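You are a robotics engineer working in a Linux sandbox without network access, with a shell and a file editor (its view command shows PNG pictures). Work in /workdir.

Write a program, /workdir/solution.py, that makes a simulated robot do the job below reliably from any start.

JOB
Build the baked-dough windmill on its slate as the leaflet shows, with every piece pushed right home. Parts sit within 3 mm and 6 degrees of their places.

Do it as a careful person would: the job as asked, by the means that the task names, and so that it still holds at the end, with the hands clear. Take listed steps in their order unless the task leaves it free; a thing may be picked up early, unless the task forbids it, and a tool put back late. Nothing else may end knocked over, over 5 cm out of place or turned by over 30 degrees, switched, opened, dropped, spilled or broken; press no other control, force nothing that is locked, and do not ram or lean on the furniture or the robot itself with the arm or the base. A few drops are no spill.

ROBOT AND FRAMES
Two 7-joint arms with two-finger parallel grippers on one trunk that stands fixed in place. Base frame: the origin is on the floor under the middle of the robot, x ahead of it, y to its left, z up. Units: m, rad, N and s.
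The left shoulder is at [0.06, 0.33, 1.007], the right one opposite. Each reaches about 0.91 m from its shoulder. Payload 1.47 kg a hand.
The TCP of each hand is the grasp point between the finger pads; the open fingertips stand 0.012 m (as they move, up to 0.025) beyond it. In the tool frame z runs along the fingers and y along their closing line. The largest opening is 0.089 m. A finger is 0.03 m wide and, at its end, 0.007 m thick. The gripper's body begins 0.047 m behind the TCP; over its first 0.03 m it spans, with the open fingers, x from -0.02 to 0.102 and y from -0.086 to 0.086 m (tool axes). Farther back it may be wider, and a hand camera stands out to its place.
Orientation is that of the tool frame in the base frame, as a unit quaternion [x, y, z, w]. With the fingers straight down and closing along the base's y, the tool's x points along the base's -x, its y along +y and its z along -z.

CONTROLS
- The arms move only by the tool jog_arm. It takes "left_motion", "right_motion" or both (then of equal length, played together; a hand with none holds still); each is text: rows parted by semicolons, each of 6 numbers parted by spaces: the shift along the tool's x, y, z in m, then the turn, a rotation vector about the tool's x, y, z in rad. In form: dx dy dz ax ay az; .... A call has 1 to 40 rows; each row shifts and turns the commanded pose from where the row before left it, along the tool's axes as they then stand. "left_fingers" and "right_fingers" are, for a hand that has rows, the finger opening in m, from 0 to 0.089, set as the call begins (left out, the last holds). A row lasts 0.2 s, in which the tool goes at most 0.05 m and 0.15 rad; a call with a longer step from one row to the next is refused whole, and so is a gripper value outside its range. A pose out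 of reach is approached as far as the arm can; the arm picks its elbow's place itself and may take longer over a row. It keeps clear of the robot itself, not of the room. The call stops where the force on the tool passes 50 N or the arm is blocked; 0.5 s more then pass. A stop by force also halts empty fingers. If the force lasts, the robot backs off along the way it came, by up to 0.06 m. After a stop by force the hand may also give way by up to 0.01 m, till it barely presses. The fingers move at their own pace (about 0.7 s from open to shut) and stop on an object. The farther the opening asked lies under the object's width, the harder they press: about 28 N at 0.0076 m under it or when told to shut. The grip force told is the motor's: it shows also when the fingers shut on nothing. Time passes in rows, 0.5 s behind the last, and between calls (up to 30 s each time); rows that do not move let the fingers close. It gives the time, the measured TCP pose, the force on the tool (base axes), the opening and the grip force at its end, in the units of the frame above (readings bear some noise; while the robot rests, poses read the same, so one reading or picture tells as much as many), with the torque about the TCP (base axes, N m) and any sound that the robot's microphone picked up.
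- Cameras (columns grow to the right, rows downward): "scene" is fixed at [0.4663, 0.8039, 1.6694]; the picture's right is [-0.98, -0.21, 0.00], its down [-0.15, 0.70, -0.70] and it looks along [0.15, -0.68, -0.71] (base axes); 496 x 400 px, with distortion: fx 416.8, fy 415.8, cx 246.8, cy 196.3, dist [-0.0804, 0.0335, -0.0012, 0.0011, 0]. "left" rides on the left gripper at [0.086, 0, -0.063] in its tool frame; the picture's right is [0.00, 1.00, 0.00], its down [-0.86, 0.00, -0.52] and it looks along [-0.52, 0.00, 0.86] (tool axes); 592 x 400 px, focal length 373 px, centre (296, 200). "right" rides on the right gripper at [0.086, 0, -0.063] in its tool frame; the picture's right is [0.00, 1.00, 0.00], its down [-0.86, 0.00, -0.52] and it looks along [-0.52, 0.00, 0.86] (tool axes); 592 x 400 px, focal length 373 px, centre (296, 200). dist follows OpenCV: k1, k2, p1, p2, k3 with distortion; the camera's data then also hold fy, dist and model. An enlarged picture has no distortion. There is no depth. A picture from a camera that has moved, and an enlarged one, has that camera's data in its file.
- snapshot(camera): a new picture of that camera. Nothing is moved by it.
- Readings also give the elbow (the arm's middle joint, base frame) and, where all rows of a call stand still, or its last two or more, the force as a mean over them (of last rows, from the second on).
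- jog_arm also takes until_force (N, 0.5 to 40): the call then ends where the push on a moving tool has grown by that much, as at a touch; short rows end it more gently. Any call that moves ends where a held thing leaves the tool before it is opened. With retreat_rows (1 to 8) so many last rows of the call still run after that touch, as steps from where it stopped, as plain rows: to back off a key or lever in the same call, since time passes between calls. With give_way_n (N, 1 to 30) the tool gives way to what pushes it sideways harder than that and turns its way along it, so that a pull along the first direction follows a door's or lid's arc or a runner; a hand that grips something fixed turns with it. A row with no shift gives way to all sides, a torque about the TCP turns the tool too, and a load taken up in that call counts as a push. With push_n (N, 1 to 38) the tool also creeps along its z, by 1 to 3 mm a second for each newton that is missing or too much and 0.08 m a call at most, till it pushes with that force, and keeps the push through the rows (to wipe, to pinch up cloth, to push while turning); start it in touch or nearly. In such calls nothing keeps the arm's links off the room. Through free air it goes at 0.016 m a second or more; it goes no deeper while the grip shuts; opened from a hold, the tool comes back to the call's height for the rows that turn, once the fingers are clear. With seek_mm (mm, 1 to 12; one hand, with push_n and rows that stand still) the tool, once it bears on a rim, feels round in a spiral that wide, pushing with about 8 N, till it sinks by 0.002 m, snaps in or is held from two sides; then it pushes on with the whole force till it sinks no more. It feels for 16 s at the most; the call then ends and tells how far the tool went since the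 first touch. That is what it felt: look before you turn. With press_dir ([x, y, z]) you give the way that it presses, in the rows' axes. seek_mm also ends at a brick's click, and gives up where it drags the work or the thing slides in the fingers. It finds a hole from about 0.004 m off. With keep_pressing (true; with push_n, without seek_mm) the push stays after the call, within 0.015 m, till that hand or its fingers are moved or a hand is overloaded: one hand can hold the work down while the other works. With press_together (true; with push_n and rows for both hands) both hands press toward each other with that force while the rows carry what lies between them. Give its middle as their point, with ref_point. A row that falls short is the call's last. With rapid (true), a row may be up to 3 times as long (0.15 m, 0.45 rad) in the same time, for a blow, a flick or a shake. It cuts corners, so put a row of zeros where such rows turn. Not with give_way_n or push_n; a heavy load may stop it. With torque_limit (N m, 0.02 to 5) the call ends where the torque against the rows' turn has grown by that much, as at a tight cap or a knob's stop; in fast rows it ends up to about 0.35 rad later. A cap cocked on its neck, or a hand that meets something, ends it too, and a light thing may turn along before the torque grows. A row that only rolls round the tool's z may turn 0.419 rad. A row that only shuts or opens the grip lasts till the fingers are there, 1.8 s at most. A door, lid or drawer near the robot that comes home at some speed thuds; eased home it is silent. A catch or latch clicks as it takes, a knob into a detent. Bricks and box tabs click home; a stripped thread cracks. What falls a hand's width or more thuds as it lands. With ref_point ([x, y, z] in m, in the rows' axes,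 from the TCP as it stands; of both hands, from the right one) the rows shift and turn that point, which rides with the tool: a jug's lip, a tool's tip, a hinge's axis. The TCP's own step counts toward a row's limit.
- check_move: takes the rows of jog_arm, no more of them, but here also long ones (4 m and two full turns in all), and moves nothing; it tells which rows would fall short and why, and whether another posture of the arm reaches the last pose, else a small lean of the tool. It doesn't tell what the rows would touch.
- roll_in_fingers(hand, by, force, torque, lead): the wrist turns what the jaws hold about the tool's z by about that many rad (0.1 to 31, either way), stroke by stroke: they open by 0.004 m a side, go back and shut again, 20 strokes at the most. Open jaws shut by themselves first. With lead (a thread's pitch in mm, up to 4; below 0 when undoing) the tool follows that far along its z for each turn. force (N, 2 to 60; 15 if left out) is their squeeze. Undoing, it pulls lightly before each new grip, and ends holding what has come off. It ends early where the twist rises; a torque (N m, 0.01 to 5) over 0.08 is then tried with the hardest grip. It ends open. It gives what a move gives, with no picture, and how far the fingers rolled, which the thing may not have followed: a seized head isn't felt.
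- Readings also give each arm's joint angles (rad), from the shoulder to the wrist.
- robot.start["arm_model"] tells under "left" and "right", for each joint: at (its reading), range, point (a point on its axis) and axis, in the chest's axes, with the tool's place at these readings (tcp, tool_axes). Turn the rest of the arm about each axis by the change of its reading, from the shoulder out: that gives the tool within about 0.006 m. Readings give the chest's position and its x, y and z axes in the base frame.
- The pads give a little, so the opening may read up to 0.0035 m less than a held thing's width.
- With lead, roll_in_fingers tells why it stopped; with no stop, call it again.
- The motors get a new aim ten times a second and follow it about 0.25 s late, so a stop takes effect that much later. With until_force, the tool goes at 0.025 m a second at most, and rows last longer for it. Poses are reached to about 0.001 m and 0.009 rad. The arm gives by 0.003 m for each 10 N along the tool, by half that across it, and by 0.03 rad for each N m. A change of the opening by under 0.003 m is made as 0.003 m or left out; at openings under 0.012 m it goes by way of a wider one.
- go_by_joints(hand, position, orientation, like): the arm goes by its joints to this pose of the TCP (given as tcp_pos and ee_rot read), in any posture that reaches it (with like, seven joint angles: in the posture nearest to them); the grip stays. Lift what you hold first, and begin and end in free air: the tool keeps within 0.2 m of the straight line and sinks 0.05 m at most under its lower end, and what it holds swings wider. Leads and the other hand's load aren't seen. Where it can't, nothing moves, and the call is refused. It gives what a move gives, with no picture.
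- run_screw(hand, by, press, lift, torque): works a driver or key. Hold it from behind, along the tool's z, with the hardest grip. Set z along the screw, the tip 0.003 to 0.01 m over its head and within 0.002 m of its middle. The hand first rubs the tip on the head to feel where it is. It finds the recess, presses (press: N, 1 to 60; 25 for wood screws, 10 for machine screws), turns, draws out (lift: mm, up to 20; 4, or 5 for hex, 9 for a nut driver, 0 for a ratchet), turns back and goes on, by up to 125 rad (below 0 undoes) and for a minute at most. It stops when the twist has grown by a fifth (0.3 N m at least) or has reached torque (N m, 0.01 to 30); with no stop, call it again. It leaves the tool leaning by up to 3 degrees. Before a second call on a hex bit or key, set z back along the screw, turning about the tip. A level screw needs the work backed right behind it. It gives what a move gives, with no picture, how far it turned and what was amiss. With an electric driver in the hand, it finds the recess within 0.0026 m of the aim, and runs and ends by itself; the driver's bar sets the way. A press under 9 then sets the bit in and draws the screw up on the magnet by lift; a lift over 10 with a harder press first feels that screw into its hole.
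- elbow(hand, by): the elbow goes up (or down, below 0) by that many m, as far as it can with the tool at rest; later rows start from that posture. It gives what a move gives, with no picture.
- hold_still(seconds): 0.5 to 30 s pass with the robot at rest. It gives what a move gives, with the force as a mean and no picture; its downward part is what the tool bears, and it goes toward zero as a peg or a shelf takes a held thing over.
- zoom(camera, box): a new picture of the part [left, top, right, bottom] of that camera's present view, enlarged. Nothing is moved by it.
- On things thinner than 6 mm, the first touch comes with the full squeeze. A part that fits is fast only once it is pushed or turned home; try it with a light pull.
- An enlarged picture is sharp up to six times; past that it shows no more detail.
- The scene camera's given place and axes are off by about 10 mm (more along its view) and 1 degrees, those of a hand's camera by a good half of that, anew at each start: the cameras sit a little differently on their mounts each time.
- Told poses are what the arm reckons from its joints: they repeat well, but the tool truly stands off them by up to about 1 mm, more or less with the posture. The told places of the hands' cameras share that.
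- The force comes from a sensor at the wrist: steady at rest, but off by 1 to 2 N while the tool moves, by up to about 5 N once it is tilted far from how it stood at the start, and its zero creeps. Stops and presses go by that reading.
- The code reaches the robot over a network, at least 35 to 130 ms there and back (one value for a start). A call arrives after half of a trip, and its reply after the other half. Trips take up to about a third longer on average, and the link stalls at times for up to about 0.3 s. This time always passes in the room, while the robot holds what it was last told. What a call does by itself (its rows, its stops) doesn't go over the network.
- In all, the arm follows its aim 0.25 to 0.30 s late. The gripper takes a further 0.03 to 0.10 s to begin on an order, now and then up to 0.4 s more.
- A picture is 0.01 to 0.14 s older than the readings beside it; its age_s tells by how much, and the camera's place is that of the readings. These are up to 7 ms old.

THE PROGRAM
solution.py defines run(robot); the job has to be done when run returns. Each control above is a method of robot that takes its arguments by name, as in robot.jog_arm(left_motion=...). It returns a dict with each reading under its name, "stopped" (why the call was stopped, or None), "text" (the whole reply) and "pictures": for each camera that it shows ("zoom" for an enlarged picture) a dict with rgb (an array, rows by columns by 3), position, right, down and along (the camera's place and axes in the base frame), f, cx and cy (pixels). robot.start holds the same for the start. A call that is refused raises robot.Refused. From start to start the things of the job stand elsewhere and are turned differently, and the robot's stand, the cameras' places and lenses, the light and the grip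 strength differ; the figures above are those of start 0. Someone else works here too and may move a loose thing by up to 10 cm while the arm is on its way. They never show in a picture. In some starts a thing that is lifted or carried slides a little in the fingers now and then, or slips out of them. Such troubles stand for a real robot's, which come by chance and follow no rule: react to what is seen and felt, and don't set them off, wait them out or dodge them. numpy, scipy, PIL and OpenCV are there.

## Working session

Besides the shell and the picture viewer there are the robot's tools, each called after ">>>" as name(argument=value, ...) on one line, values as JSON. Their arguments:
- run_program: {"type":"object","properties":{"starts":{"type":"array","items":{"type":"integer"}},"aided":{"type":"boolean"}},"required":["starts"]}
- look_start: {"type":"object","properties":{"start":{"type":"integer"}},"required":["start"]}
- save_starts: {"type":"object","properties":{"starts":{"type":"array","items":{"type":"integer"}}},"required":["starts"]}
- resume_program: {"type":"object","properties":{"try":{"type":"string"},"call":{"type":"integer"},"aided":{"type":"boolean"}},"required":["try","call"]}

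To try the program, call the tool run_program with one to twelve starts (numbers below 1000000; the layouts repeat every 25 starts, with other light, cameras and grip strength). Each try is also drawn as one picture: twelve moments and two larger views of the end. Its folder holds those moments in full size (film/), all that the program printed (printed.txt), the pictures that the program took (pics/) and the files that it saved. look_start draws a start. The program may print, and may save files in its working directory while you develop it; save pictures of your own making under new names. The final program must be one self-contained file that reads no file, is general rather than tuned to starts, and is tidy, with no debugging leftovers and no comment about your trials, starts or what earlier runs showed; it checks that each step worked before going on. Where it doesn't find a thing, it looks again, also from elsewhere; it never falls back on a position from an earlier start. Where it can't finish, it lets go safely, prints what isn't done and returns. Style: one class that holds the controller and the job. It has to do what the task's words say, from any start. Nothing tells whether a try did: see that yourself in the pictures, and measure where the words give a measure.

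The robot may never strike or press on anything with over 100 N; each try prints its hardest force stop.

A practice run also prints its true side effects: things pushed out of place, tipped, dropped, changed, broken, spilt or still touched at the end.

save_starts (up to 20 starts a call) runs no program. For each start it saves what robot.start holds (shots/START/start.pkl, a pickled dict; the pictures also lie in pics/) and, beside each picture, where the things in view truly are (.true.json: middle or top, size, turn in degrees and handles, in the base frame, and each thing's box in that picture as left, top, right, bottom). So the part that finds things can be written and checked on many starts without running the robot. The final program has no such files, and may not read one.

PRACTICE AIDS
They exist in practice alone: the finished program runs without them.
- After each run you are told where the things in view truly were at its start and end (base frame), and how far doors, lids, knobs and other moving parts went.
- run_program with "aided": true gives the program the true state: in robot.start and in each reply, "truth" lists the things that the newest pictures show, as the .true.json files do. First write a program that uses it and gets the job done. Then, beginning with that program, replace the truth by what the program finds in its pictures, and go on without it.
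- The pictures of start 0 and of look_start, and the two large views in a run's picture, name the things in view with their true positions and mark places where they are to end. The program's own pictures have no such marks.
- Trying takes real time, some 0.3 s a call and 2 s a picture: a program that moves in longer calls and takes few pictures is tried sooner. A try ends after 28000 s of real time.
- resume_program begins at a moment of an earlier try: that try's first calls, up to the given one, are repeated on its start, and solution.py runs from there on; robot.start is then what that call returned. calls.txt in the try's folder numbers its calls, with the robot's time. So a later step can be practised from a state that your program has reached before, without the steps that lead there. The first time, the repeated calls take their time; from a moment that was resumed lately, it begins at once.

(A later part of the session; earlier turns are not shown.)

```bash
cd /workdir && sed -n 381,720p src/g_main.py; cat dev/hooks.py; cat build.sh
```

```text
    def register(self, views, about, things, leeways, sweep=8):
        """Fits the mill, and things that each have some leeway, to pictures from one hand and then from the other.

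        Gives how the mill seems moved to the first hand, the things' poses, and marks for the mill and for each thing.
        """
        mill = [t for t in self.built if not any(t is thing for thing in things)]
        pivots, sizes, spread = [], [], [MISTOLD, 1.3 * MISTOLD]
        for thing, leeway in zip(things, leeways):
            pivots.append(framed(self.middle(thing), *self.tool(thing.hand)[:3, :3].T) if thing.hand else pose(self.middle(thing)))
            squash = min(1, self.opening(thing.hand) / thing.width) if thing.hand else 1
            sizes.append(np.array([squash ** -0.3, squash, squash ** -0.3, 1]))
            spread += [leeway, 0.006 + (1 - squash) * np.array([0.15, 0.3])]
        spread = np.concatenate(spread)

        def placed(numbers, sized=True):
            moved = nudged(np.eye(4), about, numbers[:6])
            return [moved] + [(pivot if thing.hand else moved @ pivot) @ pose(row[:3], row[3:6])
                              @ (np.diag(size + [row[6], row[7], row[6], 0]) if sized else np.eye(4)) @ inv(pivot) @ thing.frame
                              for thing, row, pivot, size in zip(things, numbers[12:].reshape(-1, 8), pivots, sizes)]

        def cameras(numbers):
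            return [camera(view) if view.hand == views[0].hand else nudged(camera(view), about, numbers[6:12]) for view in views]

        def placing(numbers):
            backs = inv(np.array(cameras(numbers)))
            return [back @ frame for frame in placed(numbers) for back in backs]

        numbers = np.zeros(len(spread))
        for reaches, together in (((28, 6), True), ((sweep, 6, 4), False), ((3, 2, 2), False)):
            moved, *frames = placed(numbers)
            posed = [(t, moved @ t.frame) for t in mill] + list(zip(things, placed(numbers, False)[1:]))
            rest = self.screens(*self.built, *things)
            seen = [[] for _ in range(1 + len(things))]
            for view, eye in zip(views, cameras(numbers)):
                back = camera(view) @ inv(eye)
                screens = [(form, frame if form is view.screens[0][0] else back @ frame, margin) for form, frame, margin in view.screens + rest]
                sights = [sighting(view, t.form, back @ frame, screens + [(u.form, back @ f, -0.7 * MM if u is self.base else 0.5 * MM) for u, f in posed if u is not t])
                          for t, frame in posed]
                joined = [i for i, (t, _) in enumerate(posed) if i < len(mill) or (together and not t.hand)]
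                seen[0].append(merged(view, [(sights[i], posed[i][0].frame) for i in joined]))
                for i in range(len(mill), len(posed)):
                    seen[1 + i - len(mill)].append(merged(view, []) if i in joined else sights[i])
            numbers, _ = adjust(sum(seen, []), placing, spread, reaches, numbers)
        shown = np.array(placing(numbers)).reshape(-1, len(views), 4, 4)
        moved, *frames = placed(numbers, False)
        return moved, frames, [agreement(sights, frames)[0] for sights, frames in zip(seen, shown)]

    def watch(self, hand, thing, rim):
        """Sets the other hand to see a held piece and a place, about along the closing line; gives the hands that see them."""
        skin = apply(thing.frame, thing.form.skin)
        lead = skin[np.argsort(length(skin - rim))[:len(skin) // 3]].mean(axis=0)
        points = [*(rim + 0.008 * SPHERE[::50] * [1, 1, 0] + [0, 0, 2 * MM]), *(lead + 0.008 * SPHERE[::50])]
        own = unit(rim - (self.tool(hand) @ CAMERA)[:3, 3])
        costs = 4 * np.maximum(0.8 - np.abs(SPHERE @ self.tool(hand)[:3, 1]), 0) + 2 * (SPHERE @ own) ** 2 + 2 * (SPHERE[:, 2] + 0.5) ** 2
        return [hand, OTHER[hand]] if self.aim(OTHER[hand], points, 0.33, costs, but=[thing]) else [hand]

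    # ------------------------------------------------------------ choosing holds

    def station(self, thing, frame, rise, cloud):
        """What each hold costs each hand at a pose of a piece that is entered or left by a rise; at first only as bounds."""
        grips, frames, up = holds(thing.kind), frame @ thing.kind.alike, unit(rise)
        heads = frames[:, None] @ grips.heads
        floor = max((apply(frame, thing.form.corners) @ up).min(), self.ground(apply(frame, thing.form.middle)[:2]) if up[2] > 0.9 else -np.inf)
        dips = np.full(heads.shape[:2], -floor)
        for width in set(grips.spans):
            dips[:, grips.spans == width] += (up @ heads[:, grips.spans == width, :3, :3] @ gripper(*openings(width)).corners.T).min(axis=-1)
        gaps = np.float32(2 * (up @ frames[:, :3] @ grips.tools[:, :, 3].T + dips[:, grips.group]))
        hopeful = heads[..., :3, 3] @ up + dips > -0.025
        efforts = np.full((2, *hopeful.shape), np.inf, np.float32)
        efforts[:, hopeful] = self.efforts(heads[hopeful], rise)
        return SimpleNamespace(grips=grips, frames=frames, rise=rise, cloud=cloud, gaps=gaps, efforts=efforts, exact=np.zeros(gaps.shape, bool),
                               least=(efforts[..., grips.group] + crowding(gaps)).min(axis=1), seat=None)

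    def efforts(self, tools, rise):
        poses = np.vstack([tools, tools @ BACK_OFF, shifted(tools, rise)])
        slant = 0.3 * np.arccos(np.clip(-tools[:, :3, 2] @ unit(rise), -1, 1))
        return [effort(self.arms[hand], poses).reshape(3, -1).max(axis=0) + slant for hand in HANDS]

    def best_turn(self, station, side, hold):
        return (station.efforts[side, :, station.grips.group[hold]] + crowding(station.gaps[:, hold])).argmin()

    def probe(self, station, side, hold):
        """Makes the cost of a hold at a station exact; tells whether it was so already."""
        grips, turn = station.grips, self.best_turn(station, side, hold)
        if station.exact[turn, hold]:
            return True
        tool, form = station.frames[turn] @ grips.tools[hold], gripper(*openings(grips.widths[hold]))
        gap = station.gaps[turn, hold]
        for frame, slack in ((tool, 0), (tool @ at_mm(0, 0, -18), 0), (tool @ at_mm(0, 0, -40), MM), (tool @ BACK_OFF, 8 * MM),
                             (shifted(tool, station.rise / 2), 0), (shifted(tool, station.rise), MM)):
            if gap > -3 * MM:
                gap = min(gap, self.clearance(form, frame, station.cloud) - slack)
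        kin = np.flatnonzero(grips.group == grips.group[hold])
        station.gaps[turn, kin] = np.minimum(station.gaps[turn, kin], np.where(station.exact[turn, kin], np.inf,
                                                                              gap + length((grips.tools[kin] - grips.tools[hold])[:, :3, 3])))
        station.exact[turn, hold] = True
        station.least[:, kin] = (station.efforts[:, :, grips.group[hold], None] + crowding(station.gaps[:, kin])).min(axis=1)
        return False

    def link(self, source, target, worst=np.inf):
        """The cheapest hold that serves at two stations, or None."""
        grips, best, probes = source.grips, None, 0
        untried = np.tile(grips.costs, (2, 1))
        while probes < 3000:
            totals = untried + source.least + target.least
            side, hold = np.unravel_index(totals.argmin(), totals.shape)
            if totals[side, hold] >= (best.cost - 0.05 - 0.002 * probes if best else worst):
                break
            cost, exact = totals[side, hold], False
            while not exact and cost < totals[side, hold] + 1:
                exact = all(self.probe(end, side, hold) for end in sorted((source, target), key=lambda end: -end.least[side, hold]))
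                cost, probes = grips.costs[hold] + source.least[side, hold] + target.least[side, hold], probes + 1
            if exact:
                untried[side, hold] = np.inf
                start, goal = (end.frames[self.best_turn(end, side, hold)] for end in (source, target))
                if cost < (best.cost if best else worst) and all(np.isfinite(self.efforts((frame @ grips.tools[hold])[None], end.rise)[side])
                                                                 for frame, end in ((start, source), (goal, target))):
                    best = SimpleNamespace(cost=cost, hand=HANDS[side], tool=grips.tools[hold], width=grips.widths[hold], start=start, goal=goal, target=target)
        return best

    def free_spots(self, thing, count):
        """Places on the board with the most room round them."""
        spots = self.spots(0.01)
        reach = thing.form.radius * 0.6
        level = np.all([np.isclose(self.ground(spots + reach * way), self.board.frame[2, 3]) for way in SPHERE[240:260, :2]], axis=0)
        spots = spots[level]
        room = KDTree(self.cloud(thing, self.board)[::3, :2]).query(spots)[0] - thing.form.radius
        merit, chosen = np.minimum(room, 0.05) - 0.05 * length(spots - [0.52, 0]), []
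        while len(chosen) < count and (room > 0.008).any():
            chosen.append(spots[np.where(room > 0.008, merit, -1).argmax()])
            room[length(spots - chosen[-1]) < 0.13] = 0
        return chosen

    def seat_station(self, thing, seat):
        goal = seat.parent.frame @ seat.place
        station = self.station(thing, goal, goal[:3, 2] * (seat.depth + HOVER), self.near(goal[:3, 3], thing))
        station.seat = seat
        return station

    def near(self, place, but):
        cloud = self.cloud(but)
        return cloud[length(cloud - place) < 0.3]

    def rests(self, thing):
        """Stations at which a piece may be set down to be taken anew: on the board, or with its tab in a free slot."""
        kind, stations = thing.kind, []
        for spot in self.free_spots(thing, 3):
            cloud = self.near([*spot, TABLE], thing)
            for stance in kind.steady:
                folds = np.sum(kind.alike[:, :3, :3] @ stance[2, :3] @ stance[2, :3] > 0.999)
                for turn in spin(Z, np.arange(0, 360 / folds, 30)) @ stance @ pose(-kind.form.middle):
                    height = self.board.frame[2, 3] - apply(turn, kind.form.corners)[:, 2].min()
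                    stations.append(self.station(thing, shifted(turn, [*spot, height]), Z * LIFT, cloud))
        for (x, y), turn in product(((0, -11), (-72, -70), (72, -70)), (0, 180)) if kind.sunk == 0 else ():
            place = at_mm(x, y, 0) @ spin(Z, turn)
            if nearness(kind.form, self.base.frame @ place, self.cloud(thing, self.base)) > 3 * MM:
                stations.append(self.seat_station(thing, SimpleNamespace(parent=self.base, place=place, depth=9 * MM)))
        return stations

    def route(self, thing, seat):
        """The hold with which to take a piece: to its seat, or to a rest from which it can get there."""
        source, target = self.station(thing, thing.frame, Z * LIFT, self.near(self.middle(thing), thing)), self.seat_station(thing, seat)
        best = self.link(source, target)
        if not best or best.cost > 6:
            def rough(one, other):
                return min(99, (one.grips.costs + one.least + other.least).min())

            rests, worst = self.rests(thing), best.cost - 1 if best else 20
            for rest in sorted(rests, key=lambda r: rough(source, r) + rough(r, target))[:25]:
                second = self.link(rest, target, min(worst, 2 * worst - rough(source, rest)))
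                first = second and self.link(source, rest, 2 * worst - second.cost)
                if first:
                    best, worst = first, (first.cost + second.cost) / 2
            if not best:
                lasts = [rest for rest in sorted(rests, key=lambda r: rough(r, target))[:25] if self.link(rest, target)]
                order = sorted(rests, key=lambda r: rough(source, r) + min([rough(r, last) for last in lasts], default=np.inf))
                best = next(filter(None, (self.link(source, rest) for rest in order[:25] if lasts)), None)
        if not best:
            raise RuntimeError(f'no hold takes the {thing.name} to its seat')
        return best

    # ------------------------------------------------------------ handling

    def pick(self, thing, plan):
        """Takes a piece up; gives up, telling so, where it stands otherwise than the plan has it."""
        hand, wide = plan.hand, openings(plan.width)[0] * MM
        self.park(OTHER[hand])
        if self.drift(hand) > 0.5:
            self.park(hand)
        self.travel(hand, plan.start @ plan.tool @ BACK_OFF, wide)
        self.spot(thing, [self.look(hand, self.middle(thing), 2 * thing.form.radius + 0.04)])
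        shift, angle = offset(thing.kind, thing.frame, plan.start)
        if shift > 6 * MM or angle > 8 * DEG:
            return False
        goal = nearest_alike(thing.kind, thing.frame, plan.start) @ plan.tool
        self.glide(hand, goal @ at_mm(0, 0, -45))
        if not self.glide(hand, goal, 4 * MM, until_force=5):
            if length((self.tool(hand) - goal)[:3, 3]) > 3.5 * MM:
                thing.mark = 0
                raise RuntimeError(f'the fingers met something on the way to the {thing.name}')
            self.glide(hand, shifted(self.tool(hand), Z * MM))
        self.move(hand, opening=plan.width + MM)
        self.move(hand, opening=plan.width - (3 if plan.width < 0.01 else 4) * MM, rest=3)
        if not self.gripping(hand) or abs(self.opening(hand) - plan.width + MM) > 3 * MM:
            thing.mark = 0
            raise RuntimeError(f'the fingers did not get the {thing.name}')
        thing.hand, thing.width = hand, plan.width
        thing.grasp = shifted(inv(plan.tool), (inv(self.tool(hand)) @ goal)[:3, 3] * [1, 0, 1])
        self.glide(hand, shifted(self.tool(hand), Z * LIFT), 6 * MM, rest=1)
        return True

    def let_go(self, hand):
        """Opens the fingers and draws them back."""
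        thing = self.load(hand)
        if thing:
            thing.hand = None
        self.move(hand, opening=openings(thing.width)[0] * MM if thing else self.opening(hand) + PLAY * MM, rest=3)
        self.move(hand, np.vstack([straight(self.tool(hand), self.tool(hand) @ at_mm(0, 0, -24), 8 * MM),
                                   straight(self.tool(hand) @ at_mm(0, 0, -24), self.tool(hand) @ BACK_OFF)]))

    def set_down(self, thing, goal):
        hand = thing.hand
        self.travel(hand, shifted(goal, Z * LIFT) @ inv(thing.grasp))
        self.glide(hand, shifted(goal, Z * 8 * MM) @ inv(thing.grasp))
        self.glide(hand, shifted(goal, -Z * 4 * MM) @ inv(thing.grasp), 2 * MM, until_force=3)
        self.let_go(hand)
        thing.frame = goal

    def sight(self, eyes, thing, seat, rim):
        """Where a seat is, and how a piece lies in the hand, as the cameras show it."""
        parent, hand = seat.parent, thing.hand
        views = [self.look(eye, (rim + self.middle(thing)) / 2, 0.12) for eye in eyes]
        things, leeways = [thing], [IN_HAND]
        if parent is not self.base:
            things, leeways = [thing, parent], [IN_HAND, SEATED if parent.frame[2, 2] > 0.5 else HUNG]
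        moved, frames, marks = self.register(views, rim, things, leeways)
        if min(marks) < FOUND:
            raise RuntimeError(f'the {thing.name} or its seat does not look as it should')
        return moved, (moved @ parent.frame if parent is self.base else frames[1]) @ seat.place, inv(self.tool(hand)) @ frames[0]

    def insert(self, thing, goal, seat):
        """Brings a held piece before its seat, lines it up by both cameras and pushes it home."""
        hand, depth, ideal = thing.hand, seat.depth, seat.parent.frame @ seat.place
        level, foot = abs(ideal[2, 2]) < 0.5, min(0, thing.form.corners[:, 2].min())
        moved, found, grasp = np.eye(4), ideal, thing.grasp

        def tool_at(height, aside=(0, 0)):
            wanted = moved @ goal
            return shifted(wanted, apply(found, [*aside, height]) - (moved @ ideal)[:3, 3]) @ inv(grasp)

        self.travel(hand, tool_at(depth + HOVER))
        rim = apply(ideal, Z * (depth + foot))
        eyes = self.watch(hand, thing, rim)
        for aside in 0.7 * MM * np.array([(0, 0), (0, 0), (1, 0), (-1, 0), (0, 1), (0, -1)]):
            for _ in range(3):
                moved, found, grasp = self.sight(eyes, thing, seat, rim)
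                error = miss((inv(found) @ self.tool(hand) @ grasp)[None], (inv(found) @ tool_at(0) @ grasp)[None])[0]
                self.glide(hand, tool_at(depth + 6 * MM, aside), 6 * MM)
                if length(error[:2]) < (0.8 if level else 1.5) * MM and length(error[3:]) < 0.02:
                    break
            self.glide(hand, tool_at(-0.5 * MM if level else -3 * MM, aside), 2 * MM, until_force=7 if seat.parent is self.base else 4)
            if (self.tool(hand) - tool_at(0))[:3, 3] @ found[:3, 2] < 3 * MM:
                self.let_go(hand)
                thing.frame = ideal
                return self.verify(thing, eyes)
            self.glide(hand, shifted(self.tool(hand), (tool_at(depth + 10 * MM) - self.tool(hand))[:3, 3]), 4 * MM)
        raise RuntimeError(f'the {thing.name} does not go in')

    def verify(self, thing, eyes):
        """Checks that a piece that was let go is where it should be."""
        views = [self.look(eye, self.middle(thing), 0.12) for eye in eyes]
        fits = [self.register(views, self.middle(thing), [thing], [LOOSE], sweep) for sweep in (8, 28)]
        moved, (frame,), (_, thing.mark) = max(fits, key=lambda fit: fit[2][1])
        shift, angle = offset(thing.kind, inv(moved) @ frame, thing.frame)
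        if thing.mark < FOUND or shift > 2.5 * MM or angle > 5 * DEG:
            thing.frame = inv(moved) @ frame
            raise RuntimeError(f'the {thing.name} does not sit right')

    def place(self, thing, goal, station):
        if station.seat:
            self.insert(thing, goal, station.seat)
        else:
            self.set_down(thing, goal)

    def put_away(self, hand):
        """Frees a hand after a step went wrong: what it holds is laid on the board."""
        thing = self.load(hand)
        if thing:
            self.park(OTHER[hand])
            side, grips = HANDS.index(hand), holds(thing.kind)
            hold = length((grips.tools - inv(thing.grasp))[:, :3].reshape(-1, 12)).argmin()
            for rest in sorted(self.rests(thing), key=lambda r: r.least[side, hold]):
                while not self.probe(rest, side, hold):
                    pass
                if np.isfinite(rest.least[side, hold]):
                    return self.place(thing, rest.frames[self.best_turn(rest, side, hold)], rest)
        if next(self.room_at(hand, [self.tool(hand)], None))[0] < 0.015 or thing:
            self.let_go(hand)

    def mount(self, name, carrier, place, depth):
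        """One step of the leaflet, tried until the piece sits right."""
        seat = SimpleNamespace(parent=next(t for t in self.built if t.name == carrier), place=place, depth=depth)
        spares = [t for t in self.pieces if t.name == name and not any(t is b for b in self.built)]
        thing = min(spares, key=lambda t: length(self.middle(t) - apply(seat.parent.frame, place[:3, 3])))
        for _ in range(TRIES):
            try:
                if thing.mark < FOUND + 0.1:
                    self.seek(thing)
                plan = self.route(thing, seat)
                if not self.pick(thing, plan):
                    continue
                self.place(thing, plan.goal, plan.target)
                if plan.target.seat is seat:
                    return self.built.append(thing)
            except (RuntimeError, self.robot.Refused) as trouble:
                print(f'Trying again: {trouble}.')
                for hand in HANDS:
                    self.put_away(hand)
        raise RuntimeError(f'the {name} could not be mounted')

    def build(self):
        try:
            self.survey()
            for name, carrier, seat, depth in leaflet():
                self.mount(name, carrier, seat, depth * MM)
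        except (RuntimeError, self.robot.Refused) as trouble:
            print(f'Stopped: {trouble}. Not mounted: {", ".join(name for name, *_ in leaflet()[len(self.built) - 1:])}.')
        for hand in HANDS:
            self.park(hand)


def run(robot):
    Windmill(robot).build()


# ======== DEV HOOKS
import pickle, time, traceback, base64, zlib
np.set_printoptions(precision=1, suppress=True, linewidth=200)
TN={'little flour sack':'flour sack','large tower storey':'large storey','medium tower storey':'medium storey','small tower storey':'small storey','dark windmill roof':'roof','windmill base':'base','square axle':'axle','hub ring':'hub cap','dark sail cross-arm':'dark sail','light sail cross-arm':'light sail','slotted drying block':'rack'}
CFG=globals().get('CFG',{}); TRIES=CFG.get('tries',TRIES)
class Spy:
    def __init__(s,robot,n=0):
        s.r=robot; s.n=n; s.start=robot.start; s.Refused=robot.Refused; s.truth=robot.start.get('truth',[]); s.t=robot.start['time_s']
    def __getattr__(s,name):
        f=getattr(s.r,name)
        def call(**kw):
            s.n+=1
            try: out=f(**kw)
            except s.Refused as e: LOG('REFUSED',name,e); raise
            s.t=out.get('time_s',s.t)
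            if out.get('pictures') and 'truth' in out: s.truth=out['truth']
            h='left' if 'left_motion' in kw else 'right'
            if out.get('stopped') or 'until_force' in kw: LOG('STOP' if out.get('stopped') else 'free',(out['stopped'] or '')[:CFG.get('cut',0)] if 'as much as was asked' in (out['stopped'] or '') else out['stopped'] or '',np.array(out[h+'_tcp_pos'])*1000,'F',out[h+'_force'],'M',out[h+'_moment'])
            extra=[l for l in out.get('text','').split('\n') if l and not l.startswith(('left_','right_','chest','time_s','left joints','right joints','stopped'))] if name in('jog_arm','go_by_joints') else []
            if extra: LOG('TEXT',extra)
            return out
        return call
SPY=None; T0=time.time(); DEPTH=[0]
def LOG(*a):
    with open('log.txt','a') as f: print(f'{SPY.n:4d} {SPY.t:5.0f}s '+' '*DEPTH[0],*a,file=f)
def state_of(w):
    al=[w.base,w.rack,w.board]+w.pieces
    return dict(things=[{k:v for k,v in vars(t).items() if k not in('kind','form')} for t in al],board=None if w.board.form is None else w.board.form.corners,lenses={h:dict(vars(l)) for h,l in w.lenses.items()},
                now={k:v for k,v in w.now.items() if k not in('pictures','truth','arm_model')},built=[next(i for i,t in enumerate(al) if t is b) for b in w.built],n=SPY.n if SPY else 0,arms=w.arms,truth=SPY.truth if SPY else [])
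def restore(w,s):
    al=[w.base,w.rack,w.board]+w.pieces
    for t,d in zip(al,s['things']): vars(t).update(d)
    if s['board'] is not None: w.board.form=shape([solid(s['board']/MM,'board')],spacing=6)
    for h,l in s['lenses'].items(): vars(w.lenses[h]).update(l)
    w.built=[al[i] for i in s['built']]; w.arms=s['arms']
def dump(w,tag,**kw):
    pickle.dump(dict(state_of(w),**kw),open(f's{SPY.n:04d}_{tag}.pkl','wb'))
def vinfo(views): return [v.info for v in views]
def idx(w,t): return next(i for i,x in enumerate([w.base,w.rack,w.board]+w.pieces) if x is t)
def vs_truth(w,t):
    if t.frame is None: return ''
    c=[(length(w.middle(t)-x['centre']),x) for x in SPY.truth if TN.get(x['name'],x['name'])==t.name]
    if not c: return ''
    x=min(c,key=lambda a:a[0])[1]
    bt=[y for y in SPY.truth if y['name']=='windmill base']; d=w.middle(w.base)-bt[0]['centre'] if bt and t is not w.base else 0
    return f"err {(w.middle(t)-x['centre']-d)*1000} y{np.degrees(np.arctan2(t.frame[1,0],t.frame[0,0])):.1f}/{x['yaw']:.0f} t{np.degrees(np.arccos(np.clip(t.frame[2,2],-1,1))):.1f}/{x['tilt']}"
def wrap(name,before=None,after=None):
    f=getattr(Windmill,name)
    def g(w,*a,**k):
        t=time.process_time(); b=before(w,*a,**k) if before else None; DEPTH[0]+=1
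        try: r=f(w,*a,**k)
        except RuntimeError as e: DEPTH[0]-=1; LOG('!!',name,e); raise
        DEPTH[0]-=1
        if after: after(w,r,b,f'[{time.process_time()-t:.1f}s]',*a,**k)
        return r
    setattr(Windmill,name,g)
def a_look(w,v,b,t,hand,*a,**k): v.info=dict(n=SPY.n,hand=hand,opening=v.opening,other=w.tool(OTHER[hand]),oo=w.opening(OTHER[hand]))
wrap('look',None,a_look)
wrap('find_base',None,lambda w,r,b,t:LOG('base',w.base.frame[:3,3],vs_truth(w,w.base),t))
wrap('calibrate',lambda w,h:dump(w,'cal'),lambda w,r,b,t,h:LOG('calibrated',h,w.lenses[h].mount[:3,3]*1000,turn_of(w.lenses[h].mount)*1000,w.lenses[h].shift*1000,vs_truth(w,w.base),t))
def b_hunt(w,th,views,st,sp):
    if th.name=='gallery deck' and th.frame is None: dump(w,'survey',views=vinfo(views),truth0=SPY.start.get('truth'))
    elif th.frame is not None: dump(w,'hunt',views=vinfo(views),i=idx(w,th),stances=st,spots=sp)
wrap('hunt',b_hunt,lambda w,r,b,t,th,*a:LOG('hunt',th.name,round(th.mark,2),w.middle(th)*1000,vs_truth(w,th),t))
wrap('seek',lambda w,th:LOG('seek',th.name))
def b_spot(w,th,views): dump(w,'spot',views=vinfo(views),i=idx(w,th)); return th.frame
wrap('spot',b_spot,lambda w,r,b,t,th,v:LOG('spot',th.name,round(th.mark,2),'moved',np.array(offset(th.kind,th.frame,b))*[1000,57.3],vs_truth(w,th),t))
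def b_reg(w,views,about,things,leeways,*a): dump(w,'reg',views=vinfo(views),i=[idx(w,t) for t in things],args=(about,leeways,*a))
def a_reg(w,r,b,t,views,about,things,*a):
    moved,frames,marks=r; o=f'reg{len(views)} mill {marks[0]:.2f} {(apply(moved,about)-about)*1000}{np.degrees(turn_of(moved))}'
    for th,f,m in zip(things,frames,marks[1:]):
        g=f if th.hand else inv(moved)@f; R=w.tool(th.hand)[:3,:3] if th.hand else np.eye(3)
        o+=f' | {th.name} {m:.2f} {(apply(g,th.form.middle)-w.middle(th))@R*1000}{np.degrees(turn_of(g@inv(th.frame)))@R} '+vs_truth(w,SimpleNamespace(**dict(vars(th),frame=inv(moved)@f)))
    LOG(o)
wrap('register',b_reg,a_reg)
def b_route(w,th,seat,*a,**k): dump(w,'route',i=idx(w,th))
wrap('route',b_route,lambda w,p,b,t,th,*a,**k:LOG('route',th.name,p.hand,'final' if p.target.seat is a[0] else 'SLOT' if p.target.seat else 'REST',round(p.cost,2),'w',round(p.width*1000),'z src',(p.start@p.tool)[:3,2].round(2).tolist(),'dst',(p.goal@p.tool)[:3,2].round(2).tolist(),t))
wrap('pick',None,lambda w,r,b,t,th,p:LOG('picked',r,'o',w.opening(p.hand),'F',w.now[p.hand+'_finger_force'],t))
def b_let(w,h):
    th=w.load(h); LOG('let go',th and th.name,w.now[h+'_force'],w.now['stopped'] and 'by force',th and w.middle(th)*1000)
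wrap('let_go',b_let)
wrap('watch',None,lambda w,r,b,t,h,*a:LOG('watch',r,(w.tool(OTHER[h])@CAMERA)[:3,2],t))
wrap('verify',None,lambda w,r,b,t,th,*a:LOG('VERIFIED',th.name))
def b_mount(w,name,*a):
    dump(w,'mount'); LOG('==== MOUNT',name,f'real {time.time()-T0:.0f}')
    if len(w.built)-1>=CFG.get('stop',99): raise SystemExit
wrap('mount',b_mount)
for nm in ('travel','insert','set_down','put_away'): wrap(nm)
def run(robot):
    global SPY
    st=pickle.loads(zlib.decompress(base64.b64decode(CFG['state']))) if 'state' in CFG else None
    SPY=Spy(robot,st['n'] if st else 0)
    if st: SPY.start=dict(robot.start,**st['now'],arm_model=None,pictures={h:dict(f=l['focal']) for h,l in st['lenses'].items()}); globals()['arm_model']=lambda s,h: st['arms'][h]
    w=Windmill(SPY)
    if st:
        restore(w,st); w.survey=lambda:None; full=leaflet(); mount=w.mount; skip=[len(w.built)-1]
        def m(*a):
            if skip[0]: skip[0]-=1
            else: mount(*a)
        w.mount=m
    try: w.build()
    except SystemExit: pass
    except Exception: LOG(traceback.format_exc()); print(traceback.format_exc()[-600:])
    LOG('END',len(w.built)-1,f'real {time.time()-T0:.0f}'); dump(w,'end')
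#!/bin/sh
# build.sh: dev/sol.py only; build.sh go: plain solution.py; build.sh dev "{cfg}" [state.pkl]: solution.py with hooks
cd /workdir && cat src/[a-h]_*.py > dev/sol.py
[ "$1" = go ] && cp dev/sol.py solution.py
if [ "$1" = dev ]; then
  cp dev/sol.py solution.py; echo "CFG=${2:-dict()}" >> solution.py
  [ -n "$3" ] && python -c "import base64,zlib,sys; print('CFG[\"state\"]=%r'%base64.b64encode(zlib.compress(open('$3','rb').read())).decode())" >> solution.py
  cat dev/hooks.py >> solution.py
fi
python -m py_compile solution.py dev/sol.py
```

```bash
cd /workdir && ./build.sh dev "dict(tries=4,cut=0)" && timeout 300 python dev/p1.py 100 2>&1 | tail -25
```

```text
===== 100 [ 0.8 -0.1  0.8]
two-windo: l-SLOT 0.6 w8 [0.3] | r 2.0 w80 [0.0] ; door wall: l 2.6 w8 [0.2] ; one-windo: l 1.3 w8 [0.2] ; one-windo: l 2.2 w8 [0.1] ; flour sac: r 2.4 w30 [0.4] ; flour sac: r 1.9 w30 [0.5] ; doorstep: l-REST 2.7 w36 [2.1] | r 3.1 w36 [0.1] ; wheat she: r 1.2 w40 [0.1] ; picket fe: l 0.5 w8 [0.3] ; picket fe: r 0.7 w8 [0.1] ; gallery d: r 1.6 w36 [0.1] ; large sto: r 1.7 w30 [0.1] ; medium st: r 1.6 w25 [0.1] ; small sto: r 1.7 w22 [0.1] ; roof: r 0.9 w56 [0.2] ; finial: l 3.3 w17 [0.6] ; axle: l 3.6 w18 [0.6] ; dark sail: l 3.7 w32 [0.5] ; light sai: r 3.8 w32 [0.6] ; hub cap: l 2.3 w26 [1.6] ; rss 231
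```

>>> run_program(starts=[1,100,105,103,110,120], aided=true)

```text
start 1: the program ran to its end; ended at 636 s after 243 calls; force stops 0; side effects: none; picture: runs/019_start1/film.png
truly, at the start (base frame, m): windmill base middle [0.61, 0.02, 0.763], turned -90.0 degrees; door wall middle [0.422, 0.365, 0.787], turned -90.0 degrees; two-window wall middle [0.474, 0.365, 0.787], turned -90.0 degrees; one-window wall middle [0.526, 0.365, 0.787], turned -90.0 degrees; picket fence middle [0.474, 0.255, 0.778], turned -90.0 degrees; little flour sack middle [0.479, 0.139, 0.773], turned -146.0 degrees; one-window wall middle [0.578, 0.365, 0.787], turned -90.0 degrees; picket fence middle [0.526, 0.255, 0.778], turned -90.0 degrees; little flour sack middle [0.455, 0.069, 0.773], turned 118.0 degrees; doorstep middle [0.39, 0.434, 0.763], turned -173.0 degrees; wheat sheaf middle [0.578, 0.228, 0.792], turned -90.0 degrees; gallery deck middle [0.55, -0.2, 0.765], turned -90.0 degrees; large tower storey middle [0.542, -0.336, 0.772], turned 89.0 degrees; medium tower storey middle [0.425, -0.345, 0.772], turned -120.0 degrees; small tower storey middle [0.425, -0.252, 0.772], turned -90.0 degrees; dark windmill roof middle [0.443, -0.155, 0.776], turned -177.0 degrees
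truly, at the end (base frame, m): windmill base middle [0.61, 0.02, 0.763], turned -90.0 degrees; door wall middle [0.599, 0.02, 0.795], turned 90.0 degrees; two-window wall middle [0.672, 0.02, 0.795], turned 90.0 degrees; one-window wall middle [0.636, -0.017, 0.795], turned -180.0 degrees; picket fence middle [0.474, 0.255, 0.778], turned -90.0 degrees; little flour sack middle [0.609, -0.07, 0.785], turned -146.0 degrees; one-window wall middle [0.636, 0.056, 0.795], turned -180.0 degrees; picket fence middle [0.526, 0.255, 0.778], turned -90.0 degrees; little flour sack middle [0.669, -0.07, 0.785], turned 126.0 degrees; doorstep middle [0.583, 0.02, 0.776], turned -91.0 degrees; wheat sheaf middle [0.64, 0.11, 0.8], turned -101.0 degrees; gallery deck middle [0.55, -0.2, 0.765], turned -90.0 degrees; large tower storey middle [0.542, -0.336, 0.772], turned 89.0 degrees; medium tower storey middle [0.425, -0.345, 0.772], turned -120.0 degrees; small tower storey middle [0.425, -0.252, 0.772], turned -90.0 degrees; dark windmill roof middle [0.443, -0.155, 0.776], turned -177.0 degrees
Trying again: the wheat sheaf is not where it was.
Stopped: the picket fence could not be mounted. Not mounted: picket fence, picket fence, gallery deck, large storey, medium storey, small storey, roof, finial, axle, dark sail, light sail, hub cap.

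start 100: the program ran to its end; ended at 199 s after 77 calls; force stops 0; side effects: none; picture: runs/019_start100/film.png
truly, at the start (base frame, m): windmill base middle [0.76, -0.08, 0.763], turned -90.0 degrees; door wall middle [0.572, 0.265, 0.787], turned -90.0 degrees; two-window wall middle [0.624, 0.265, 0.787], turned -90.0 degrees; one-window wall middle [0.676, 0.265, 0.787], turned -90.0 degrees; picket fence middle [0.624, 0.155, 0.778], turned -90.0 degrees; little flour sack middle [0.582, 0.057, 0.773], turned -37.0 degrees; one-window wall middle [0.728, 0.265, 0.787], turned -90.0 degrees; picket fence middle [0.676, 0.155, 0.778], turned -90.0 degrees; little flour sack middle [0.633, -0.028, 0.773], turned 170.0 degrees; doorstep middle [0.521, 0.366, 0.75], turned -7.0 degrees; wheat sheaf middle [0.728, 0.128, 0.792], turned -90.0 degrees; gallery deck middle [0.7, -0.3, 0.765], turned -90.0 degrees; large tower storey middle [0.72, -0.435, 0.772], turned -90.0 degrees; medium tower storey middle [0.605, -0.445, 0.772], turned -90.0 degrees; small tower storey middle [0.575, -0.352, 0.772], turned -90.0 degrees; dark windmill roof middle [0.575, -0.239, 0.776], turned 0.0 degrees
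truly, at the end (base frame, m): windmill base middle [0.76, -0.08, 0.763], turned -90.0 degrees; door wall middle [0.572, 0.265, 0.787], turned -90.0 degrees; two-window wall middle [0.69, -0.008, 0.795], turned 89.0 degrees; one-window wall middle [0.676, 0.265, 0.787], turned -90.0 degrees; picket fence middle [0.624, 0.155, 0.778], turned -90.0 degrees; little flour sack middle [0.582, 0.057, 0.773], turned -37.0 degrees; one-window wall middle [0.728, 0.265, 0.787], turned -90.0 degrees; picket fence middle [0.676, 0.155, 0.778], turned -90.0 degrees; little flour sack middle [0.633, -0.028, 0.773], turned 170.0 degrees; doorstep middle [0.521, 0.366, 0.75], turned -7.0 degrees; wheat sheaf middle [0.728, 0.128, 0.792], turned -90.0 degrees; gallery deck middle [0.7, -0.3, 0.765], turned -90.0 degrees; large tower storey middle [0.72, -0.435, 0.772], turned -90.0 degrees; medium tower storey middle [0.605, -0.445, 0.772], turned -90.0 degrees; small tower storey middle [0.575, -0.352, 0.772], turned -90.0 degrees; dark windmill roof middle [0.575, -0.239, 0.776], turned 0.0 degrees
Trying again: the fingers met something on the way to the two-window wall.
Stopped: the two-window wall could not be mounted. Not mounted: two-window wall, door wall, one-window wall, one-window wall, flour sack, flour sack, doorstep, wheat sheaf, picket fence, picket fence, gallery deck, large storey, medium storey, small storey, roof, finial, axle, dark sail, light sail, hub cap.

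start 105: the program ran to its end; ended at 273 s after 146 calls; force stops 0; side effects: wm door is still touched; picture: runs/019_start105/film.png
truly, at the start (base frame, m): windmill base middle [0.66, -0.03, 0.763], turned -90.0 degrees; door wall middle [0.472, 0.315, 0.787], turned -90.0 degrees; two-window wall middle [0.524, 0.315, 0.787], turned -90.0 degrees; one-window wall middle [0.576, 0.315, 0.787], turned -90.0 degrees; picket fence middle [0.524, 0.205, 0.778], turned -90.0 degrees; little flour sack middle [0.505, 0.122, 0.773], turned -57.0 degrees; one-window wall middle [0.628, 0.315, 0.787], turned -90.0 degrees; picket fence middle [0.576, 0.205, 0.778], turned -90.0 degrees; little flour sack middle [0.52, 0.014, 0.773], turned -78.0 degrees; doorstep middle [0.437, 0.426, 0.75], turned -7.0 degrees; wheat sheaf middle [0.628, 0.178, 0.792], turned -90.0 degrees; gallery deck middle [0.612, -0.275, 0.765], turned -91.0 degrees; large tower storey middle [0.566, -0.413, 0.772], turned 111.0 degrees; medium tower storey middle [0.453, -0.389, 0.772], turned -96.0 degrees; small tower storey middle [0.46, -0.293, 0.772], turned 20.0 degrees; dark windmill roof middle [0.462, -0.188, 0.776], turned 175.0 degrees
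truly, at the end (base frame, m): windmill base middle [0.66, -0.03, 0.763], turned -90.0 degrees; door wall middle [0.376, 0.507, 1.042], turned 25.0 degrees; two-window wall middle [0.524, 0.315, 0.787], turned -90.0 degrees; one-window wall middle [0.576, 0.315, 0.787], turned -90.0 degrees; picket fence middle [0.524, 0.205, 0.778], turned -90.0 degrees; little flour sack middle [0.505, 0.122, 0.773], turned -57.0 degrees; one-window wall middle [0.628, 0.315, 0.787], turned -90.0 degrees; picket fence middle [0.576, 0.205, 0.778], turned -90.0 degrees; little flour sack middle [0.52, 0.014, 0.773], turned -78.0 degrees; doorstep middle [0.437, 0.426, 0.75], turned -7.0 degrees; wheat sheaf middle [0.628, 0.178, 0.792], turned -90.0 degrees; gallery deck middle [0.612, -0.275, 0.765], turned -91.0 degrees; large tower storey middle [0.566, -0.413, 0.772], turned 111.0 degrees; medium tower storey middle [0.453, -0.389, 0.772], turned -96.0 degrees; small tower storey middle [0.46, -0.293, 0.772], turned 20.0 degrees; dark windmill roof middle [0.462, -0.188, 0.776], turned 175.0 degrees
Trying again: the two-window wall does not go in.
Stopped: the two-window wall does not go in. Not mounted: two-window wall, door wall, one-window wall, one-window wall, flour sack, flour sack, doorstep, wheat sheaf, picket fence, picket fence, gallery deck, large storey, medium storey, small storey, roof, finial, axle, dark sail, light sail, hub cap.

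start 103: the program ran to its end; ended at 186 s after 71 calls; force stops 0; side effects: none; picture: runs/019_start103/film.png
truly, at the start (base frame, m): windmill base middle [0.76, 0.02, 0.763], turned -90.0 degrees; door wall middle [0.572, 0.365, 0.787], turned -90.0 degrees; two-window wall middle [0.624, 0.365, 0.787], turned -90.0 degrees; one-window wall middle [0.676, 0.365, 0.787], turned -90.0 degrees; picket fence middle [0.624, 0.255, 0.778], turned -90.0 degrees; little flour sack middle [0.555, 0.172, 0.773], turned -117.0 degrees; one-window wall middle [0.728, 0.365, 0.787], turned -90.0 degrees; picket fence middle [0.676, 0.255, 0.778], turned -90.0 degrees; little flour sack middle [0.631, 0.069, 0.773], turned -18.0 degrees; doorstep middle [0.57, 0.255, 0.768], turned -90.0 degrees; wheat sheaf middle [0.728, 0.228, 0.792], turned -90.0 degrees; gallery deck middle [0.7, -0.2, 0.765], turned -90.0 degrees; large tower storey middle [0.72, -0.335, 0.772], turned -90.0 degrees; medium tower storey middle [0.59, -0.338, 0.772], turned -16.0 degrees; small tower storey middle [0.575, -0.252, 0.772], turned -90.0 degrees; dark windmill roof middle [0.575, -0.139, 0.776], turned 0.0 degrees
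truly, at the end (base frame, m): windmill base middle [0.76, 0.02, 0.763], turned -90.0 degrees; door wall middle [0.572, 0.365, 0.787], turned -90.0 degrees; two-window wall middle [0.691, 0.092, 0.795], turned 90.0 degrees; one-window wall middle [0.676, 0.365, 0.787], turned -90.0 degrees; picket fence middle [0.624, 0.255, 0.778], turned -90.0 degrees; little flour sack middle [0.555, 0.172, 0.773], turned -117.0 degrees; one-window wall middle [0.728, 0.365, 0.787], turned -90.0 degrees; picket fence middle [0.676, 0.255, 0.778], turned -90.0 degrees; little flour sack middle [0.631, 0.069, 0.773], turned -18.0 degrees; doorstep middle [0.57, 0.255, 0.768], turned -90.0 degrees; wheat sheaf middle [0.728, 0.228, 0.792], turned -90.0 degrees; gallery deck middle [0.7, -0.2, 0.765], turned -90.0 degrees; large tower storey middle [0.72, -0.335, 0.772], turned -90.0 degrees; medium tower storey middle [0.59, -0.338, 0.772], turned -16.0 degrees; small tower storey middle [0.575, -0.252, 0.772], turned -90.0 degrees; dark windmill roof middle [0.575, -0.139, 0.776], turned 0.0 degrees
Stopped: the two-window wall could not be mounted. Not mounted: two-window wall, door wall, one-window wall, one-window wall, flour sack, flour sack, doorstep, wheat sheaf, picket fence, picket fence, gallery deck, large storey, medium storey, small storey, roof, finial, axle, dark sail, light sail, hub cap.

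start 110: the program ran to its end; ended at 562 s after 203 calls; force stops 0; side effects: none; picture: runs/019_start110/film.png
truly, at the start (base frame, m): windmill base middle [0.71, 0.07, 0.763], turned -90.0 degrees; door wall middle [0.522, 0.415, 0.787], turned -90.0 degrees; two-window wall middle [0.574, 0.415, 0.787], turned -90.0 degrees; one-window wall middle [0.626, 0.415, 0.787], turned -90.0 degrees; picket fence middle [0.574, 0.305, 0.778], turned -90.0 degrees; little flour sack middle [0.568, 0.172, 0.773], turned -43.0 degrees; one-window wall middle [0.678, 0.415, 0.787], turned -90.0 degrees; picket fence middle [0.626, 0.305, 0.778], turned -90.0 degrees; little flour sack middle [0.508, 0.15, 0.773], turned 167.0 degrees; doorstep middle [0.465, 0.27, 0.75], turned -89.0 degrees; wheat sheaf middle [0.678, 0.278, 0.792], turned -90.0 degrees; gallery deck middle [0.65, -0.15, 0.765], turned -90.0 degrees; large tower storey middle [0.601, -0.308, 0.772], turned -96.0 degrees; medium tower storey middle [0.497, -0.309, 0.772], turned 60.0 degrees; small tower storey middle [0.525, -0.202, 0.772], turned -90.0 degrees; dark windmill roof middle [0.525, -0.089, 0.776], turned 0.0 degrees
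truly, at the end (base frame, m): windmill base middle [0.71, 0.07, 0.763], turned -90.0 degrees; door wall middle [0.699, 0.071, 0.795], turned 90.0 degrees; two-window wall middle [0.771, 0.07, 0.795], turned -90.0 degrees; one-window wall middle [0.735, 0.034, 0.795], turned 179.0 degrees; picket fence middle [0.574, 0.305, 0.778], turned -90.0 degrees; little flour sack middle [0.568, 0.172, 0.773], turned -43.0 degrees; one-window wall middle [0.735, 0.105, 0.795], turned 180.0 degrees; picket fence middle [0.626, 0.305, 0.778], turned -90.0 degrees; little flour sack middle [0.508, 0.15, 0.773], turned 167.0 degrees; doorstep middle [0.465, 0.27, 0.75], turned -89.0 degrees; wheat sheaf middle [0.678, 0.278, 0.792], turned -90.0 degrees; gallery deck middle [0.65, -0.15, 0.765], turned -90.0 degrees; large tower storey middle [0.601, -0.308, 0.772], turned -96.0 degrees; medium tower storey middle [0.497, -0.309, 0.772], turned 60.0 degrees; small tower storey middle [0.525, -0.202, 0.772], turned -90.0 degrees; dark windmill roof middle [0.525, -0.089, 0.776], turned 0.0 degrees
Trying again: the flour sack is not where it was.
Trying again: the flour sack is not where it was.
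Trying again: the flour sack is not where it was.
Trying again: the flour sack is not where it was.
Stopped: the flour sack could not be mounted. Not mounted: flour sack, flour sack, doorstep, wheat sheaf, picket fence, picket fence, gallery deck, large storey, medium storey, small storey, roof, finial, axle, dark sail, light sail, hub cap.

start 120: the program ran to its end; ended at 620 s after 219 calls; force stops 0; side effects: none; picture: runs/019_start120/film.png
truly, at the start (base frame, m): windmill base middle [0.61, 0.12, 0.763], turned -90.0 degrees; door wall middle [0.422, 0.465, 0.787], turned -90.0 degrees; two-window wall middle [0.474, 0.465, 0.787], turned -90.0 degrees; one-window wall middle [0.526, 0.465, 0.787], turned -90.0 degrees; picket fence middle [0.474, 0.355, 0.778], turned -90.0 degrees; little flour sack middle [0.458, 0.098, 0.773], turned -79.0 degrees; one-window wall middle [0.578, 0.465, 0.787], turned -90.0 degrees; picket fence middle [0.526, 0.355, 0.778], turned -90.0 degrees; little flour sack middle [0.45, 0.259, 0.773], turned -113.0 degrees; doorstep middle [0.359, 0.228, 0.757], turned 161.0 degrees; wheat sheaf middle [0.578, 0.328, 0.792], turned -90.0 degrees; gallery deck middle [0.567, -0.118, 0.765], turned 87.0 degrees; large tower storey middle [0.57, -0.235, 0.772], turned -90.0 degrees; medium tower storey middle [0.455, -0.245, 0.772], turned -90.0 degrees; small tower storey middle [0.413, -0.164, 0.772], turned -72.0 degrees; dark windmill roof middle [0.425, -0.039, 0.776], turned 0.0 degrees
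truly, at the end (base frame, m): windmill base middle [0.61, 0.12, 0.763], turned -90.0 degrees; door wall middle [0.599, 0.12, 0.795], turned 90.0 degrees; two-window wall middle [0.671, 0.12, 0.795], turned 90.0 degrees; one-window wall middle [0.635, 0.083, 0.795], turned -180.0 degrees; picket fence middle [0.474, 0.355, 0.778], turned -90.0 degrees; little flour sack middle [0.669, 0.03, 0.785], turned -128.0 degrees; one-window wall middle [0.635, 0.156, 0.795], turned -180.0 degrees; picket fence middle [0.526, 0.355, 0.778], turned -90.0 degrees; little flour sack middle [0.608, 0.03, 0.785], turned 137.0 degrees; doorstep middle [0.359, 0.228, 0.757], turned 161.0 degrees; wheat sheaf middle [0.578, 0.328, 0.792], turned -90.0 degrees; gallery deck middle [0.567, -0.118, 0.765], turned 87.0 degrees; large tower storey middle [0.57, -0.235, 0.772], turned -90.0 degrees; medium tower storey middle [0.455, -0.245, 0.772], turned -90.0 degrees; small tower storey middle [0.413, -0.164, 0.772], turned -72.0 degrees; dark windmill roof middle [0.425, -0.039, 0.776], turned 0.0 degrees
Trying again: the doorstep is not where it was.
Trying again: the doorstep is not where it was.
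Trying again: the doorstep is not where it was.
Trying again: the doorstep is not where it was.
Stopped: the doorstep could not be mounted. Not mounted: doorstep, wheat sheaf, picket fence, picket fence, gallery deck, large storey, medium storey, small storey, roof, finial, axle, dark sail, light sail, hub cap.
```

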